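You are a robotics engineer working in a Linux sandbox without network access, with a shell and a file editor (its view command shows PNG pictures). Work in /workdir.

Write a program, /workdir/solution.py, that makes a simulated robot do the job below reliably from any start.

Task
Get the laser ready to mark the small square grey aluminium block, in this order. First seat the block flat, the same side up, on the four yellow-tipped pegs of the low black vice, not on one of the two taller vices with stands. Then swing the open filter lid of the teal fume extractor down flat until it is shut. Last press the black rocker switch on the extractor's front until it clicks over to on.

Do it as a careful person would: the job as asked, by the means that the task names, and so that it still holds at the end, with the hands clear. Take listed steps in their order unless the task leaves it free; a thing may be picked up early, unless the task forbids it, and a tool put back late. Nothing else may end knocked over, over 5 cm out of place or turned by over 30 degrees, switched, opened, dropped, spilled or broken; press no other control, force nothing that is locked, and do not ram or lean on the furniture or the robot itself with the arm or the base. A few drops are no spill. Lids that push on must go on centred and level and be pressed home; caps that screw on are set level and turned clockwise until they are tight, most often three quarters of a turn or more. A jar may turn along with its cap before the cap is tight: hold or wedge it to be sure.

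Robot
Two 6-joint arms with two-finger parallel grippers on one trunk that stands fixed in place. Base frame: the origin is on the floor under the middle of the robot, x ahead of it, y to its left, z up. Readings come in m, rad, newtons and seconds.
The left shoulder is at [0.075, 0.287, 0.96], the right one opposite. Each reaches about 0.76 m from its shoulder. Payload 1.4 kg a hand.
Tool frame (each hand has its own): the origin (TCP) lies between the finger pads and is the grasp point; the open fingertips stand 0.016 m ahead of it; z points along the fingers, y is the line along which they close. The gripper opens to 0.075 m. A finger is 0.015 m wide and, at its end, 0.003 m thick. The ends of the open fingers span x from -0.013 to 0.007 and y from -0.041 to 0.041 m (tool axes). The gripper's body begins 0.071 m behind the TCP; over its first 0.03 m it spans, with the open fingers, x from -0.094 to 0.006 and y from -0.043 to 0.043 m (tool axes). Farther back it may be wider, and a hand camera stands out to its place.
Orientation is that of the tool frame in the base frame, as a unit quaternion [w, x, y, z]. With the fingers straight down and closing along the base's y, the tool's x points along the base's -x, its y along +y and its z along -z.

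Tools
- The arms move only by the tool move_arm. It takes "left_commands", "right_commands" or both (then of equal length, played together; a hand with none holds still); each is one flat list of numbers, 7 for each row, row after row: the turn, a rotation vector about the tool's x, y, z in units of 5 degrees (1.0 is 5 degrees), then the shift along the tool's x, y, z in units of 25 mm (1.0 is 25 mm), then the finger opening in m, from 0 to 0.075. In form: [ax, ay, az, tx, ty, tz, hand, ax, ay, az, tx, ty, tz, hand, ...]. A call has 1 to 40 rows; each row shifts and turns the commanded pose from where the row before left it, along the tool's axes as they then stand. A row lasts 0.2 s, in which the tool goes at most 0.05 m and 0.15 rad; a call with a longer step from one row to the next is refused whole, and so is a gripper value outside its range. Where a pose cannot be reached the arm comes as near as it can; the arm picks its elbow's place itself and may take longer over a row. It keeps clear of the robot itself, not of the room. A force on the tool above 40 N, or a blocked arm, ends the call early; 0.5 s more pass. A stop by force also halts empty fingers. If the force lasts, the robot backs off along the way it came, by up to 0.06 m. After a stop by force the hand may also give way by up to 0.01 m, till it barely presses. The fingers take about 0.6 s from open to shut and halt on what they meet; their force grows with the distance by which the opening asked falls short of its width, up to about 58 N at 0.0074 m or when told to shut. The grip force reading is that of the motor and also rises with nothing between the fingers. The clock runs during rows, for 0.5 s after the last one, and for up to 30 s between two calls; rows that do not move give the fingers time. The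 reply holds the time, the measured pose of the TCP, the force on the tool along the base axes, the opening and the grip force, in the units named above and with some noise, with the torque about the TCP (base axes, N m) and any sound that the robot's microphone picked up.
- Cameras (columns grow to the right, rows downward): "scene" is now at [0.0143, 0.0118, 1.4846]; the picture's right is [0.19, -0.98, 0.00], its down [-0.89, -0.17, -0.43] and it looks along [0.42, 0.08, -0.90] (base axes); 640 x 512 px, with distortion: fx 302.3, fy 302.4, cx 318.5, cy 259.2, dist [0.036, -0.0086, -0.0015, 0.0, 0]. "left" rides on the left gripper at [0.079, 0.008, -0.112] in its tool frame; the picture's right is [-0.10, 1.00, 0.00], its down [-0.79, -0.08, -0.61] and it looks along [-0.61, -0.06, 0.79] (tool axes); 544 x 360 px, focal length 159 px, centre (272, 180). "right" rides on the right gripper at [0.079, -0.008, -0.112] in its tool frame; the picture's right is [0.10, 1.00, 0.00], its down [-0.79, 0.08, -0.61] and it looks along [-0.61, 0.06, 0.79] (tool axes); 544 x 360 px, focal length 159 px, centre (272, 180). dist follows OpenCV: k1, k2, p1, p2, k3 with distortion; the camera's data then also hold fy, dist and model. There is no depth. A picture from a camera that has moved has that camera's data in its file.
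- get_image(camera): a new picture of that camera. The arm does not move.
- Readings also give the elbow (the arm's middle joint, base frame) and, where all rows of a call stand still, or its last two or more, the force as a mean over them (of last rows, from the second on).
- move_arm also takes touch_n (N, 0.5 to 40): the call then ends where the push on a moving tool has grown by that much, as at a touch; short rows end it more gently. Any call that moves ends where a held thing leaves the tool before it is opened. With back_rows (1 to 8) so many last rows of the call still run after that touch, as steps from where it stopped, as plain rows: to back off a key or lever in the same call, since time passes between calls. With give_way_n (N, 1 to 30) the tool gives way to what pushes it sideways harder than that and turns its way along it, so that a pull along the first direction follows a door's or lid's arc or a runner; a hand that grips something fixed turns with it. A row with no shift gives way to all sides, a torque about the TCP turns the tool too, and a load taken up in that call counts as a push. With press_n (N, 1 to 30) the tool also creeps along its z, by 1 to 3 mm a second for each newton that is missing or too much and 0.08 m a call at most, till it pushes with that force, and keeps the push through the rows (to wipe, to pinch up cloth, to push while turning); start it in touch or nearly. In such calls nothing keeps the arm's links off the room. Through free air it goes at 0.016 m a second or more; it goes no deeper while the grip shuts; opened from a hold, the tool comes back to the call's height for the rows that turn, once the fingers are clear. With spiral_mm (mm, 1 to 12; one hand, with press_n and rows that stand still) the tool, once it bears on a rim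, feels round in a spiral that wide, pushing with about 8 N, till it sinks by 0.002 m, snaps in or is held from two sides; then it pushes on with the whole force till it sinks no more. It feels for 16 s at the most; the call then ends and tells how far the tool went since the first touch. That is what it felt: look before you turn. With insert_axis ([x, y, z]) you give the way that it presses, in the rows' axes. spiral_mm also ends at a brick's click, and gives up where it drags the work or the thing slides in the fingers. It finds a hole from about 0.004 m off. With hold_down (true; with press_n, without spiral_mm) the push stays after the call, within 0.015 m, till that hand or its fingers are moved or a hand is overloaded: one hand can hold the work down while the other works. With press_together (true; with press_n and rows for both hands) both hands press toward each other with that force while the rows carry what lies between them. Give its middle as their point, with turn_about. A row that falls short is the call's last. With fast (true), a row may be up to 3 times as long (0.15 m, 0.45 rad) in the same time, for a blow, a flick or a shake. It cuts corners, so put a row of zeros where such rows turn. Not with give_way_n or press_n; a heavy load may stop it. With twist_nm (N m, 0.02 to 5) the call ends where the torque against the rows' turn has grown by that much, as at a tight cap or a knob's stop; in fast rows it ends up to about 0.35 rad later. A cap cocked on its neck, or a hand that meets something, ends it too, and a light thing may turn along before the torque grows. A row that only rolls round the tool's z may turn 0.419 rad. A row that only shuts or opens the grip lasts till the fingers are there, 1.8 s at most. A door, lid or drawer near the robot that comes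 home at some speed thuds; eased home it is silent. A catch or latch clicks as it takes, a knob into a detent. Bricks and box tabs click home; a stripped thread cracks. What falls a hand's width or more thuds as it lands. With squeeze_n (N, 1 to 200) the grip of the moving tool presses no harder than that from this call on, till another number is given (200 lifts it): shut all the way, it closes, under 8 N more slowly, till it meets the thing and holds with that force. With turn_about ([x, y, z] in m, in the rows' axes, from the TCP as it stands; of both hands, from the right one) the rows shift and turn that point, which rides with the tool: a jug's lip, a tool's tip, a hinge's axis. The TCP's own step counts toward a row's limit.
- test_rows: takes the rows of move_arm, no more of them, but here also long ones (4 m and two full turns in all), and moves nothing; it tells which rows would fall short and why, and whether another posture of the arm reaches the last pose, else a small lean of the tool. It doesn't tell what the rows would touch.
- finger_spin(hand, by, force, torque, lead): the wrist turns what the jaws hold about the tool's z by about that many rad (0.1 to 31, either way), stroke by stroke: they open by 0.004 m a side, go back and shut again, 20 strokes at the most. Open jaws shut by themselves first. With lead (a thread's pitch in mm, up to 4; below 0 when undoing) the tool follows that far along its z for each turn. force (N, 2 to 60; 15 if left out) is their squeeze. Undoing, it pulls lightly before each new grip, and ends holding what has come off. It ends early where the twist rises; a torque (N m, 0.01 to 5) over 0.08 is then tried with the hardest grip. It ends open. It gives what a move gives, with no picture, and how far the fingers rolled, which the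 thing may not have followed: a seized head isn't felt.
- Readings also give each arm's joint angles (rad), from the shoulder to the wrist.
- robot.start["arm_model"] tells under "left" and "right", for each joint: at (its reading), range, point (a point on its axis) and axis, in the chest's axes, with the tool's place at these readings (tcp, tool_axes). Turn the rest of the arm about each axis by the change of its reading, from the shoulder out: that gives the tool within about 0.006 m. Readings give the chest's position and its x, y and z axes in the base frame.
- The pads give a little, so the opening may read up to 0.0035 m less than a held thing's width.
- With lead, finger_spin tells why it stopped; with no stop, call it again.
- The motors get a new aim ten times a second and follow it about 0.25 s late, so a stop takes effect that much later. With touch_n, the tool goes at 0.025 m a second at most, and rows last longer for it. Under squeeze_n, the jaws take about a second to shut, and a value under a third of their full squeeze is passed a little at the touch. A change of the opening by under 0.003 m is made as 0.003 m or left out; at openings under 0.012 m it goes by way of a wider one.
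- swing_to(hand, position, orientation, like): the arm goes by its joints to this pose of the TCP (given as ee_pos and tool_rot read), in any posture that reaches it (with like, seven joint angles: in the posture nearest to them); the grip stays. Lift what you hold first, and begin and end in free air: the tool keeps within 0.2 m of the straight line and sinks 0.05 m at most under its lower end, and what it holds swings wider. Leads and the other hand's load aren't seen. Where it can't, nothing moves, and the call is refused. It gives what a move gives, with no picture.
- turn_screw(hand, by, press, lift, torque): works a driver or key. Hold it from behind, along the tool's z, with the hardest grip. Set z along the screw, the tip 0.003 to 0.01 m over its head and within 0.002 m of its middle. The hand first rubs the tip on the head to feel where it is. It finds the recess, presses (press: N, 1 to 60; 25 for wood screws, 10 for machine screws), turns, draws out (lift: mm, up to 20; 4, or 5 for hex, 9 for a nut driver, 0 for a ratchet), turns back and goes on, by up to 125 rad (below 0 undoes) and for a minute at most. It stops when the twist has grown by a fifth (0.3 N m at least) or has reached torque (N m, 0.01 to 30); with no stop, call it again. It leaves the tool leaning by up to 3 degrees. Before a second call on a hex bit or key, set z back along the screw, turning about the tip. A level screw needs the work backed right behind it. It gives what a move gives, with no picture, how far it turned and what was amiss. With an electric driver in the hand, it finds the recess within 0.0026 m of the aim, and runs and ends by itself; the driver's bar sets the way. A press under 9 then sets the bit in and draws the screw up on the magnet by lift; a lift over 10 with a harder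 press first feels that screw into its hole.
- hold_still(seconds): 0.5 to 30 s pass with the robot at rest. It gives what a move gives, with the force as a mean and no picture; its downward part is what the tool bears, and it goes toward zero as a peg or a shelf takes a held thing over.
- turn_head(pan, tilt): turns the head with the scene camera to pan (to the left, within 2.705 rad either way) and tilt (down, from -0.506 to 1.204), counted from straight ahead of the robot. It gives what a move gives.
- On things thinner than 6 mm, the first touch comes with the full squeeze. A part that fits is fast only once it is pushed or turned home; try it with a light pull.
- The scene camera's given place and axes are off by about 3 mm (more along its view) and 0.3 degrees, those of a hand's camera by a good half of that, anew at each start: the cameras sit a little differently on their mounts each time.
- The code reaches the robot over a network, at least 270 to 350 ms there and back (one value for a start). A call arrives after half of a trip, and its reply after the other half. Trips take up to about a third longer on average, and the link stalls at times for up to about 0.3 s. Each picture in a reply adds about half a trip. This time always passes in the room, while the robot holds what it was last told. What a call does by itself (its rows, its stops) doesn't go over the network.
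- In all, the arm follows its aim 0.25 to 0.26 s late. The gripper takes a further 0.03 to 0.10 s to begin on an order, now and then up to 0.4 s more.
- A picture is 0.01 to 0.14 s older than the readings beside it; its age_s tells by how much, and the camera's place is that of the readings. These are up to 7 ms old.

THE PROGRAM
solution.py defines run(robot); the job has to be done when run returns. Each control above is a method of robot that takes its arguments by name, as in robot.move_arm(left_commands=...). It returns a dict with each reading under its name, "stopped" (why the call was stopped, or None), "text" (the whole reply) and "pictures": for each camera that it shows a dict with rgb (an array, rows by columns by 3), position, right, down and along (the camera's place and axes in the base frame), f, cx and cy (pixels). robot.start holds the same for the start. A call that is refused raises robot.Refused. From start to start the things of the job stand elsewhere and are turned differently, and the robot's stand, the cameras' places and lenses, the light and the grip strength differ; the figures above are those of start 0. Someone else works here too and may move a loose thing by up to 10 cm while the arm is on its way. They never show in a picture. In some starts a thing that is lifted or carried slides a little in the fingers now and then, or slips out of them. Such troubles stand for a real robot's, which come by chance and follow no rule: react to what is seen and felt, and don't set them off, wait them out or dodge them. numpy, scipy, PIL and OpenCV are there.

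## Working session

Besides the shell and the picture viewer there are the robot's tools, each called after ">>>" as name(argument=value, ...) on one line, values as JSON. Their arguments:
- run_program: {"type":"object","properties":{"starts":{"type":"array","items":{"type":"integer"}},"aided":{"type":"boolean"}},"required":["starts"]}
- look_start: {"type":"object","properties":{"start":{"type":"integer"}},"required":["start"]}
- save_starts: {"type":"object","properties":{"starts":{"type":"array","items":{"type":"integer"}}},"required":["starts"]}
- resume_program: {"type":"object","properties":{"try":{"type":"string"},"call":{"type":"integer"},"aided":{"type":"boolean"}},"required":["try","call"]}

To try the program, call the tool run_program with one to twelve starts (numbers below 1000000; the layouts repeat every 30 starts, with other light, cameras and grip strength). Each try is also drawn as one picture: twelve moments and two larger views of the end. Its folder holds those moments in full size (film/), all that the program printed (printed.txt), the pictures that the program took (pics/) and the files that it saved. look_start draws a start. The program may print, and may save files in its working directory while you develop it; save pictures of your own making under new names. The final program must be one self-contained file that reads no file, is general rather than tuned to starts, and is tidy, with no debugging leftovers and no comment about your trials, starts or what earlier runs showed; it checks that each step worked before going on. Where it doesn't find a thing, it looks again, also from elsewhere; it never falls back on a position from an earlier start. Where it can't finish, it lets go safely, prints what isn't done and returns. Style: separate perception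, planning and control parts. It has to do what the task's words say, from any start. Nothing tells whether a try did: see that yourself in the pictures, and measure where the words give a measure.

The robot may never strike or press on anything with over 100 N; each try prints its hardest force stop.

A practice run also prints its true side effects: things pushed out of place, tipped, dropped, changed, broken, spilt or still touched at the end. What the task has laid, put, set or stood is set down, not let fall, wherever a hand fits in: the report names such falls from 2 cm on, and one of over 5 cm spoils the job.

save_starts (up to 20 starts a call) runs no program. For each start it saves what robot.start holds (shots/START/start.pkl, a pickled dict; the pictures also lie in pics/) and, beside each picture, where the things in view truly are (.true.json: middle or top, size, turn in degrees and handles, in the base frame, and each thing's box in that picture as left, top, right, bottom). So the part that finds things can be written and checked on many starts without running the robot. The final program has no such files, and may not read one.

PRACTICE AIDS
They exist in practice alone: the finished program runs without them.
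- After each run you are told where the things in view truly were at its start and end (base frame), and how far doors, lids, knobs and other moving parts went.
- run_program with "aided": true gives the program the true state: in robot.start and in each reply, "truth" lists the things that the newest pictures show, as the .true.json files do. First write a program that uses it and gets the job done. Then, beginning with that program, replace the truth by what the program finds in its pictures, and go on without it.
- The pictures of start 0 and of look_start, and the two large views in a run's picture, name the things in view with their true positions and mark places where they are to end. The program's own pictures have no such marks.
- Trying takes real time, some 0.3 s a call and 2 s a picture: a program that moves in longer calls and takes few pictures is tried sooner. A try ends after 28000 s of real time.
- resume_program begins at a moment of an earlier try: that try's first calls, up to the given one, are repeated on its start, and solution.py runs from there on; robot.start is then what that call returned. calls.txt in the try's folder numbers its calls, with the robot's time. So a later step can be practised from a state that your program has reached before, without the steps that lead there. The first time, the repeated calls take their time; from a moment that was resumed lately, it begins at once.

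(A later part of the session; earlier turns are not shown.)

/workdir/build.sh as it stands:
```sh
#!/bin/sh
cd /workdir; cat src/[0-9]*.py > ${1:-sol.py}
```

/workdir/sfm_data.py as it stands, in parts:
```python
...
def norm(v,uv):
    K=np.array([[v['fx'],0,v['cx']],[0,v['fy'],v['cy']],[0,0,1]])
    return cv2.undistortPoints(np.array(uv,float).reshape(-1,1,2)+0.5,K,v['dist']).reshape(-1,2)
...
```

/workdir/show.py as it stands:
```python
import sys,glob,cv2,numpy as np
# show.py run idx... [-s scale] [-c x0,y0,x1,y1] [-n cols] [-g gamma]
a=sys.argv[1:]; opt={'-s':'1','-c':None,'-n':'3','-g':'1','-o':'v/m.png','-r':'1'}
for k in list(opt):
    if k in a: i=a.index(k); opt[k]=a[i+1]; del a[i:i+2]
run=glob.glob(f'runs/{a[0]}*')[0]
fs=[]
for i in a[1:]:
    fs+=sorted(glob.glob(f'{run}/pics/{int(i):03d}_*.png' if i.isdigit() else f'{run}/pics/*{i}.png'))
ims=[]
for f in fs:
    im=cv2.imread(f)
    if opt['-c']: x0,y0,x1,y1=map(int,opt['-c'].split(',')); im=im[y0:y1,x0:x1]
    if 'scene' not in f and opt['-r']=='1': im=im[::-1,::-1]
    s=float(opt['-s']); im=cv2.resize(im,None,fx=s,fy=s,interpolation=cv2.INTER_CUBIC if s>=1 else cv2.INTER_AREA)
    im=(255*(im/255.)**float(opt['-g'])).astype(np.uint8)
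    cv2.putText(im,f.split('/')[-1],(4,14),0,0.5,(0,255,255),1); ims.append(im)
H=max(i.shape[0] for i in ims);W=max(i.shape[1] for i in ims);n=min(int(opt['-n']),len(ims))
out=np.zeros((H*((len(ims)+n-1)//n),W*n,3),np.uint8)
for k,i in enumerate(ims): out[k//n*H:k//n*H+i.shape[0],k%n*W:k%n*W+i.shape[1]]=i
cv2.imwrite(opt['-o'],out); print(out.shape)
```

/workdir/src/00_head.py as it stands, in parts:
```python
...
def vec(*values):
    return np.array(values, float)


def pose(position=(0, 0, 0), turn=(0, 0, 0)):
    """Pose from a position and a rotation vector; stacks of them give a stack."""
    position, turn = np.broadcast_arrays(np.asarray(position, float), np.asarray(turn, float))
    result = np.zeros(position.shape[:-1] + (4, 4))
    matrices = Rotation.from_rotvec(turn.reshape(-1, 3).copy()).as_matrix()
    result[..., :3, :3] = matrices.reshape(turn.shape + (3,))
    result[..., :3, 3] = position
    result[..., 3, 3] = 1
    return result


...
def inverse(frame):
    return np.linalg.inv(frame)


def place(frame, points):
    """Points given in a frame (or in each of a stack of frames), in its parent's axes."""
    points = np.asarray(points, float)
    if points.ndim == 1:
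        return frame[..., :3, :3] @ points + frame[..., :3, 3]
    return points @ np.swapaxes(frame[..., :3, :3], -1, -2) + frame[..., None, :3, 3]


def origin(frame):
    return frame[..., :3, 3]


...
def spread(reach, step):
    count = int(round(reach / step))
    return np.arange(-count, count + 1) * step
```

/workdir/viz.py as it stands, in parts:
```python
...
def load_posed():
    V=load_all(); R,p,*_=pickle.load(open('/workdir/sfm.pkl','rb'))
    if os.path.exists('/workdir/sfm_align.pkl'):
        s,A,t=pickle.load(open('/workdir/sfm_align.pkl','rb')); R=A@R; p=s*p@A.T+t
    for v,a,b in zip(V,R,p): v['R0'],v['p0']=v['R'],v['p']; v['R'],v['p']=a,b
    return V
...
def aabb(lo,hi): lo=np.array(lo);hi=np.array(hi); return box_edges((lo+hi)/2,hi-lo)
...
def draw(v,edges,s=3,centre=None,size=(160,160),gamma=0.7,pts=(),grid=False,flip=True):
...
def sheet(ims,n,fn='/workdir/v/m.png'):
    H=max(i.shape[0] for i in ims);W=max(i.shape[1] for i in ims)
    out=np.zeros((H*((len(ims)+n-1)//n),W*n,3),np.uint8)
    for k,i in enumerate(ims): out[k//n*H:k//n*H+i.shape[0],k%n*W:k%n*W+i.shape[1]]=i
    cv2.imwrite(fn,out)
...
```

View /workdir/v/m.png

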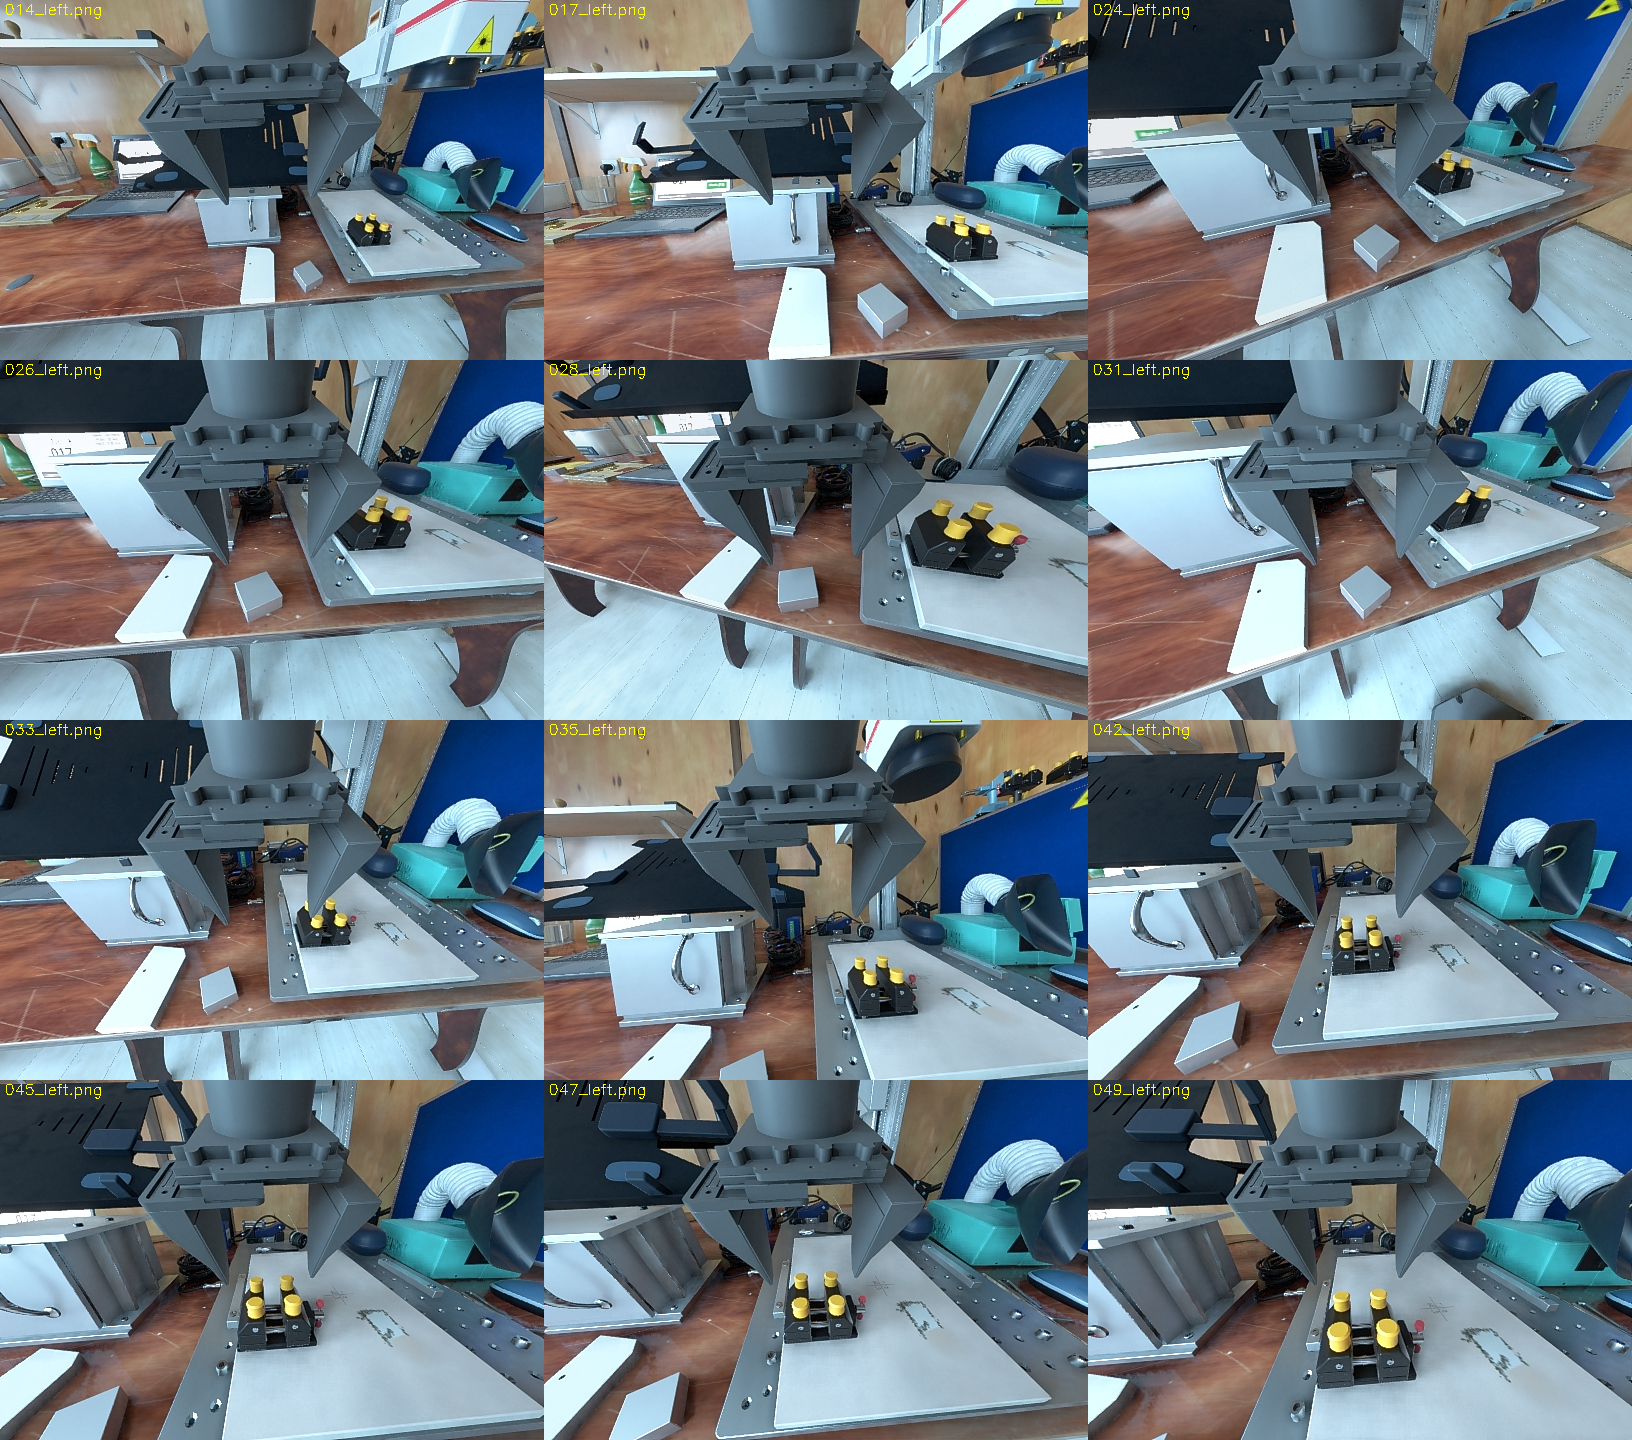

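```bash
cd /workdir && python show.py 006 73 75 85 87 90 92 95 113 116 118 123 125 -n 3 -s 1.0 -g 0.8
```

```text
(1440, 1632, 3)
```

View /workdir/v/m.png

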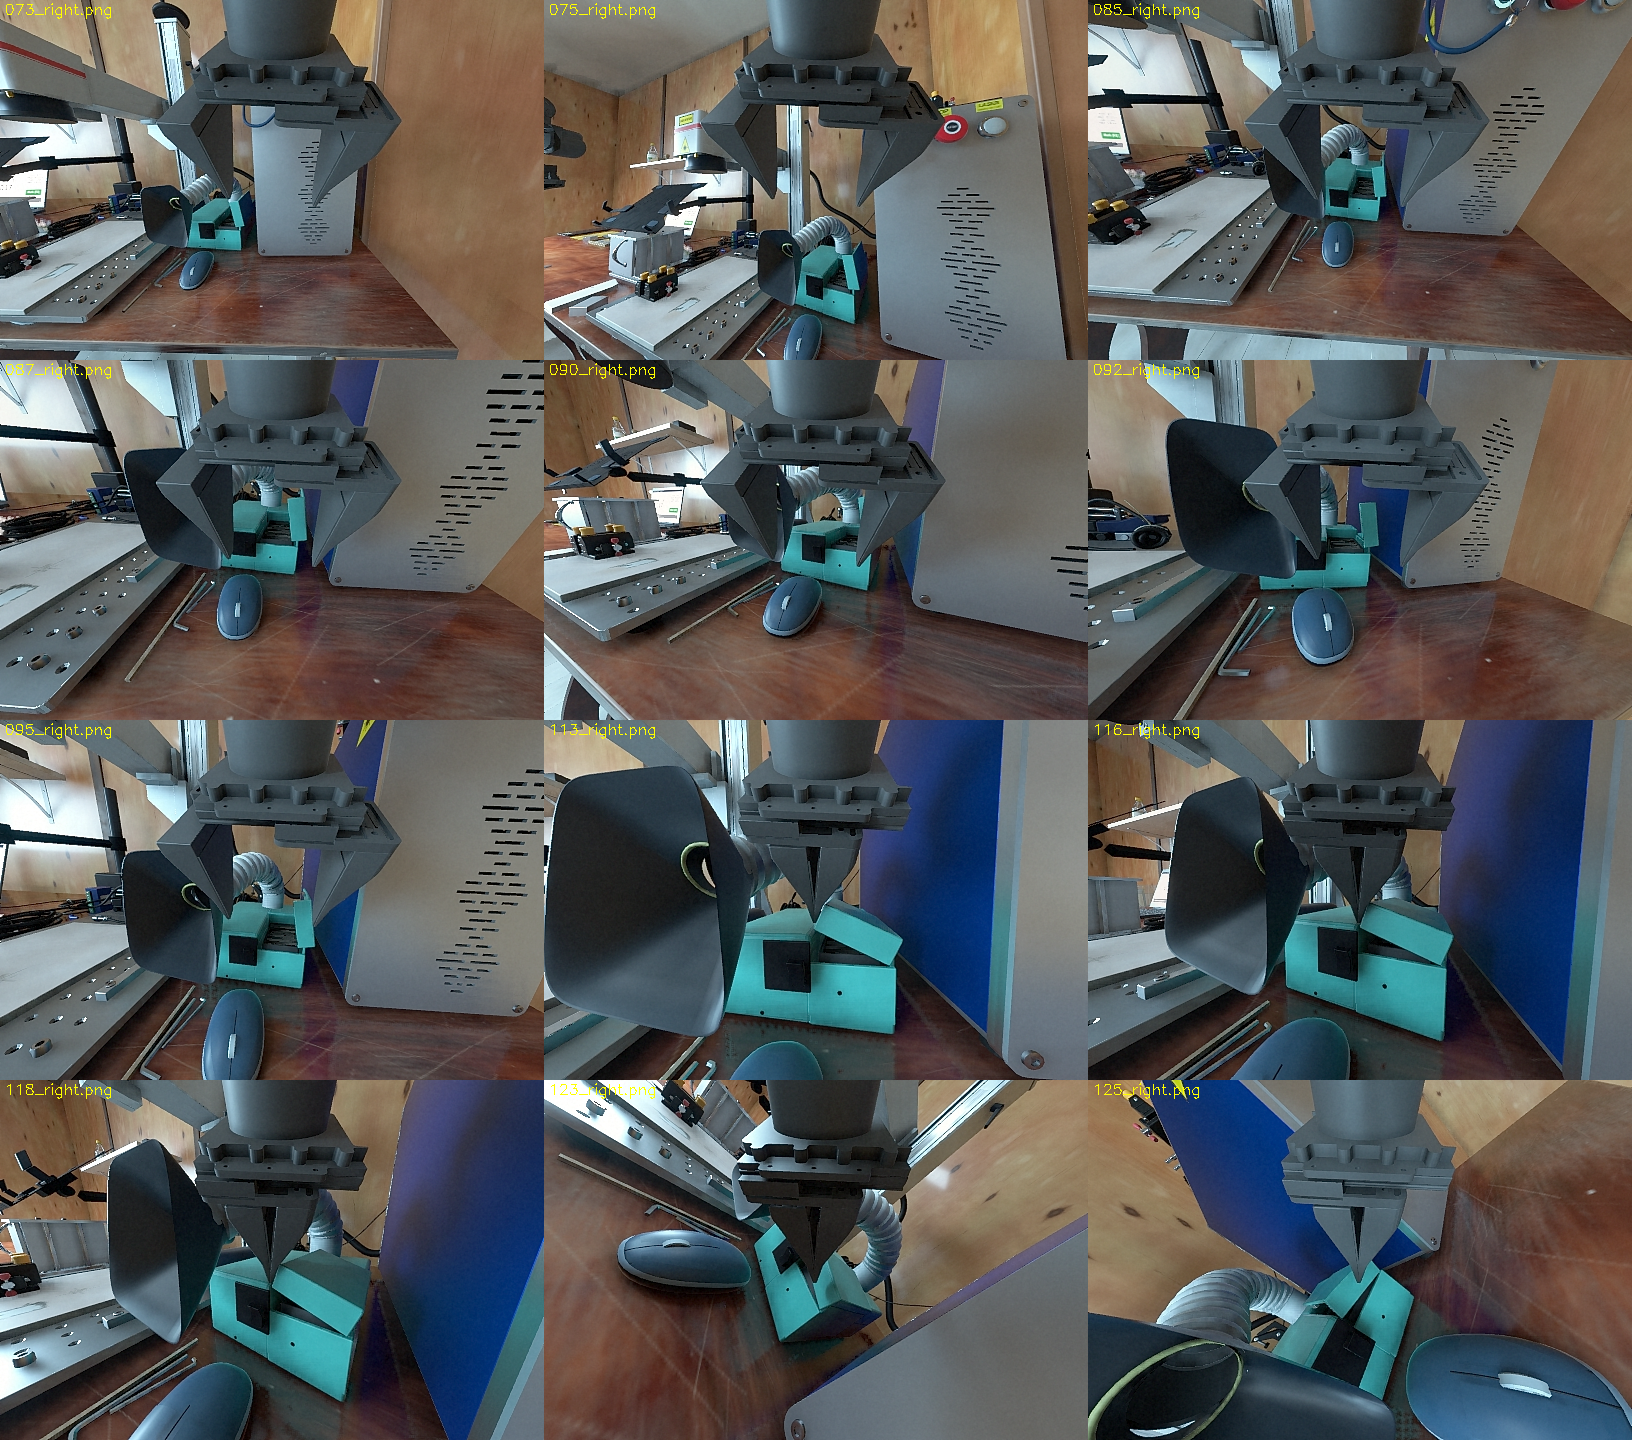

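```bash
cd /workdir && cat > t8.py <<'E'
from viz import *
V=load_posed(); ids={v['id']:i for i,v in enumerate(V)}
print([v['id'] for v in V if v['cam']!='scene' and v['id'].startswith('006')])
L=[v for v in V if v['cam']=='left' and v['id'].startswith('006')]
R=[v for v in V if v['cam']=='right' and v['id'].startswith('006')]
ims=[draw(L[i],[],4,np.array([0.42,0.224,0.82]),(130,110)) for i in (7,16,17,18,20,21)]
ims+=[draw(R[i],[],3.05,np.array([0.53,-0.18,0.82]),(170,144)) for i in (8,10,11,13,17,18)]
sheet(ims,3)
E
python t8.py
```

```text
['006:0:right', '006:0:left', '006:13:left', '006:15:left', '006:17:left', '006:19:left', '006:21:left', '006:23:left', '006:25:left', '006:27:left', '006:29:left', '006:31:left', '006:33:left', '006:35:left', '006:37:left', '006:39:left', '006:41:left', '006:43:left', '006:45:left', '006:47:left', '006:49:left', '006:51:left', '006:53:left', '006:55:left', '006:57:left', '006:59:left', '006:62:right', '006:64:right', '006:66:right', '006:68:right', '006:70:right', '006:72:right', '006:74:right', '006:76:right', '006:78:right', '006:80:right', '006:82:right', '006:84:right', '006:86:right', '006:88:right', '006:90:right', '006:92:right', '006:94:right', '006:96:right', '006:98:right', '006:100:right', '006:102:right', '006:104:right', '006:106:right']
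```

View /workdir/v/m.png

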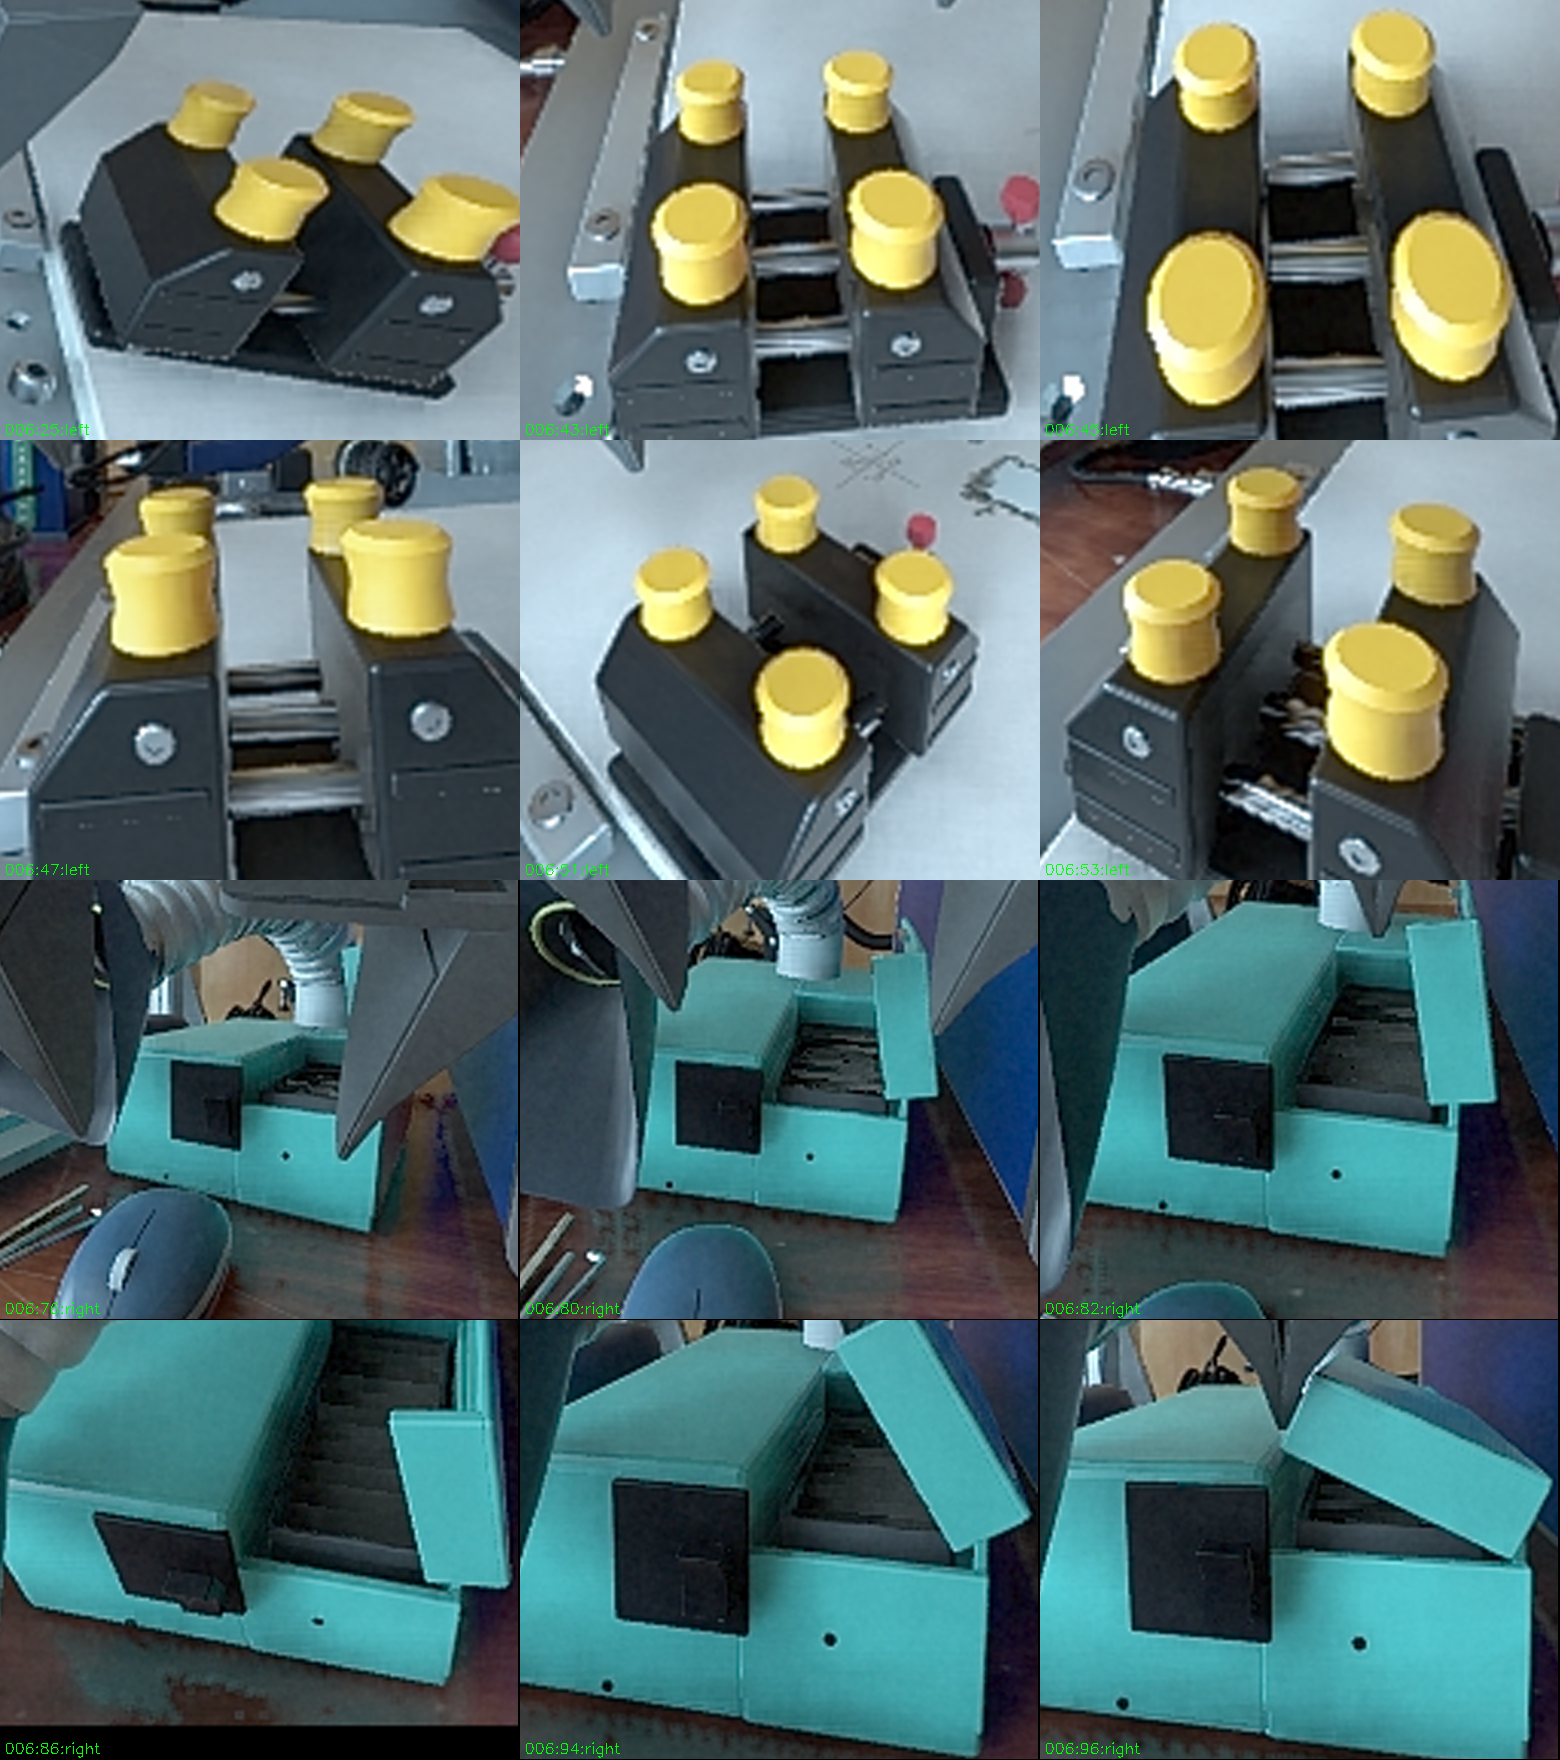

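```bash
cd /workdir && cat > src/20_view.py <<'E'

# =============================================================================
# Perception: pictures, and how well a thing's outline fits them
# =============================================================================

class View:
    """One picture, with the robot's own parts blanked out."""

    def __init__(self, picture):
        self.rgb = np.asarray(picture['rgb'], np.float32)
        self.rgb = self.rgb / (np.percentile(self.rgb[::4, ::4].mean(-1), 90) + 10)
        axes = np.column_stack([picture['right'], picture['down'], picture['along']])
        self.frame = pose(picture['position'], Rotation.from_matrix(axes).as_rotvec())
        self.focal = (picture['f'], picture.get('fy', picture['f']))
        self.centre = (picture['cx'] - 0.5, picture['cy'] - 0.5)
        self.distortion = tuple(picture.get('dist', (0, 0, 0, 0, 0)))
        self.clear = np.zeros(self.rgb.shape[:2], np.uint8)
        self.clear[3:-3, 3:-3] = 1
        self._blurred = {}

    def pixels(self, points):
        """Where points, given in the camera's axes, show; far outside if they don't."""
        depth = np.maximum(points[..., 2], 1e-3)
        x, y = points[..., 0] / depth, points[..., 1] / depth
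        if any(self.distortion):
            k1, k2, p1, p2, k3 = self.distortion
            square = np.minimum(x * x + y * y, 3)
            gain = 1 + square * (k1 + square * (k2 + square * k3)) + 2 * (p1 * y + p2 * x)
            x, y = x * gain + p2 * square, y * gain + p1 * square
        return np.stack([x * self.focal[0] + self.centre[0], y * self.focal[1] + self.centre[1]], -1)

    def blank(self, points):
        """Leave out the hull of these points, given in the camera's axes."""
        ahead = points[points[:, 2] > 0.01]
        if len(ahead) > 2:
            corners = np.clip(self.pixels(ahead), -5000, 5000).astype(np.int32)
            cv2.fillConvexPoly(self.clear, cv2.convexHull(corners), 0)

    def shows(self, pixels):
        return cv2.remap(self.clear, np.float32(pixels), None, cv2.INTER_NEAREST) > 0

    def colours(self, pixels, blur):
        if blur not in self._blurred:
            self._blurred[blur] = cv2.GaussianBlur(self.rgb, (0, 0), blur)
        return cv2.remap(self._blurred[blur], np.float32(pixels), None, cv2.INTER_LINEAR,
                         borderMode=cv2.BORDER_REPLICATE)

    def trace(self, edges, frames):
        """For a stack of a thing's poses in the camera's axes: where its edge points show,
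        which way is outward there, and how much picture each of them stands for."""
        frames = np.float32(frames)
        points = place(frames, edges.points)
        pixels = self.pixels(points)
        run = self.pixels(place(frames, edges.points + edges.runs)) - pixels
        length = np.hypot(run[..., 0], run[..., 1]) + 1e-9
        eyes = origin(inverse(frames))
        first, second = (eyes @ normals.T > np.sum(normals * edges.points, -1)
                         for normals in edges.normals.swapaxes(0, 1))
        outward = np.stack([-run[..., 1], run[..., 0]], -1) / np.where(first, length, -length)[..., None]
        seen = (first != second) & (points[..., 2] > 0.02) & self.shows(pixels)
        return pixels, outward, seen * np.minimum(length / 4, 1)

    def agreement(self, edges, frames, width):
        """Between -1 and 1 for each pose: does the picture step where the outline runs?"""
        results = []
        for chunk in np.array_split(frames, 1 + len(frames) * len(edges.points) // 200000):
            pixels, outward, weight = self.trace(edges, chunk)
            step = (self.colours(pixels - width * outward, width * 0.6)
                    - self.colours(pixels + width * outward, width * 0.6))
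            contrast = np.einsum('knc,nc->kn', step, edges.tints)
            results.append(np.sum(weight * np.tanh(contrast), 1) / (weight.sum(1) + 1))
        return np.concatenate(results)

    def find_steps(self, edges, frame, reach):
        """Per edge point: the nearest clear step across the outline, within reach pixels."""
        pixels, outward, weight = (values[0] for values in self.trace(edges, frame[None]))
        offsets = spread(reach + 2, 0.5)
        samples = pixels[:, None] + offsets[:, None] * outward[:, None]
        profile = np.einsum('nlc,nc->nl', self.colours(samples, 0.7), edges.tints)
        steps, offsets = profile[:, :-6] - profile[:, 6:], offsets[3:-3]
        peaks = (steps[:, 1:-1] >= steps[:, :-2]) & (steps[:, 1:-1] > steps[:, 2:])
        merit = peaks * np.tanh(steps[:, 1:-1] / 2) * (1 - 0.5 * (offsets[1:-1] / reach) ** 2)
        best = merit.argmax(1) + 1
        before, top, after = (steps[np.arange(len(best)), best + k] for k in (-1, 0, 1))
        offset = offsets[best] + 0.25 * (after - before) / np.maximum(2 * top - before - after, 1e-6)
        found = pixels + np.clip(offset, -reach, reach)[:, None] * outward
        strength = (merit.max(1) > 0) * np.clip(np.tanh(top) * 1.5 - 0.3, 0, 1)
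        return found, outward, weight * self.shows(found[None])[0], strength
E
cat > src/12_looks.py <<'E'

# ---- Outlines. Each solid stands out from its surroundings by a tint: weights of red,
# green and blue, scaled so that a clear step across its outline gives about 1.
Edges = namedtuple('Edges', 'points runs normals tints')
LIGHT = vec(1, 1, 1) * 2.5
RED = vec(1, -0.5, -0.5) * 14
YELLOW = vec(0.5, 0.5, -1) * 6
BLUE = vec(-0.5, -0.5, 1) * 8
TEAL = vec(-1, 1.2, 0) * 7


def joined(*parts):
    return Edges(*(np.concatenate(columns) for columns in zip(*parts)))


def chosen(edges, keep):
    return Edges(*(column[keep] for column in edges))


def straight_edge(start, end, normals, tint, spacing):
    """Points along the edge between two faces, whose outward normals are given."""
    start, end, normals = vec(*start), vec(*end), vec(*normals)
    count = max(1, round(np.linalg.norm(end - start) / spacing))
    points = start + (np.arange(count)[:, None] + 0.5) / count * (end - start)
    run = (end - start) / count * np.sign((end - start) @ np.cross(*normals))
    return Edges(*(np.float32(column) for column in (
        points, [run] * count, [normals] * count, [tint] * count)))


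def prism_edges(corners, zs, tint, spacing):
    """Edges of an upright prism whose corners are listed anticlockwise."""
    corners = vec(*corners)
    following = np.roll(corners, -1, 0)
    sides = np.cross(np.c_[following - corners, np.zeros(len(corners))], (0, 0, 1))
    sides /= np.linalg.norm(sides, axis=1, keepdims=True)
    parts = []
    for start, end, side, previous in zip(corners, following, sides, np.roll(sides, 1, 0)):
        parts.append(straight_edge((*start, zs[0]), (*start, zs[1]), (side, previous), tint, spacing))
        parts += [straight_edge((*start, z), (*end, z), (side, (0, 0, up)), tint, spacing)
                  for z, up in zip(zs, (-1, 1))]
    return joined(*parts)


def box_edges(xs, ys, zs, tint, spacing):
    corners = [(xs[0], ys[0]), (xs[1], ys[0]), (xs[1], ys[1]), (xs[0], ys[1])]
    return prism_edges(corners, zs, tint, spacing)


def moved_edges(frame, edges):
    axes = np.float32(frame[:3, :3].T)
    return Edges(np.float32(place(frame, edges.points)), edges.runs @ axes, edges.normals @ axes,
                 edges.tints)
E
python - <<'E'
import re
s=open('/workdir/src/00_head.py').read()
s=s.replace('''    points = np.asarray(points, float)
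    if points.ndim == 1:''','''    points = np.asarray(points)
    if points.ndim == 1:''')
open('/workdir/src/00_head.py','w').write(s)
E
./build.sh
cat > t9.py <<'E'
from viz import *
V=load_posed()
S=np.array([0.492,0.156,0.75])
def B(xs,ys,zs): return aabb(S+[xs[0],ys[0],zs[0]],S+[xs[1],ys[1],zs[1]])
E=B((-.154,.154),(-.1055,.1055),(.025,.034))+B((-.159,.3),(-.202,.146),(.012,.025))+B((-.169,.45),(-.9,1.2),(-.02,0))+B((0,.43),(-.69,-.452),(0,.42))+B((-.074,.06),(-.077,.025),(.377,.48))+B((-.04,.11),(.26,.44),(0,.12))
ids={v['id']:v for v in V}
sheet([draw(ids[i],E,1.5) for i in ('006:13:left','006:35:left','006:59:left' if 0 else '006:55:left','006:62:right','006:68:right','006:72:right')],2)
E
python t9.py
```

```text
(no output)
```

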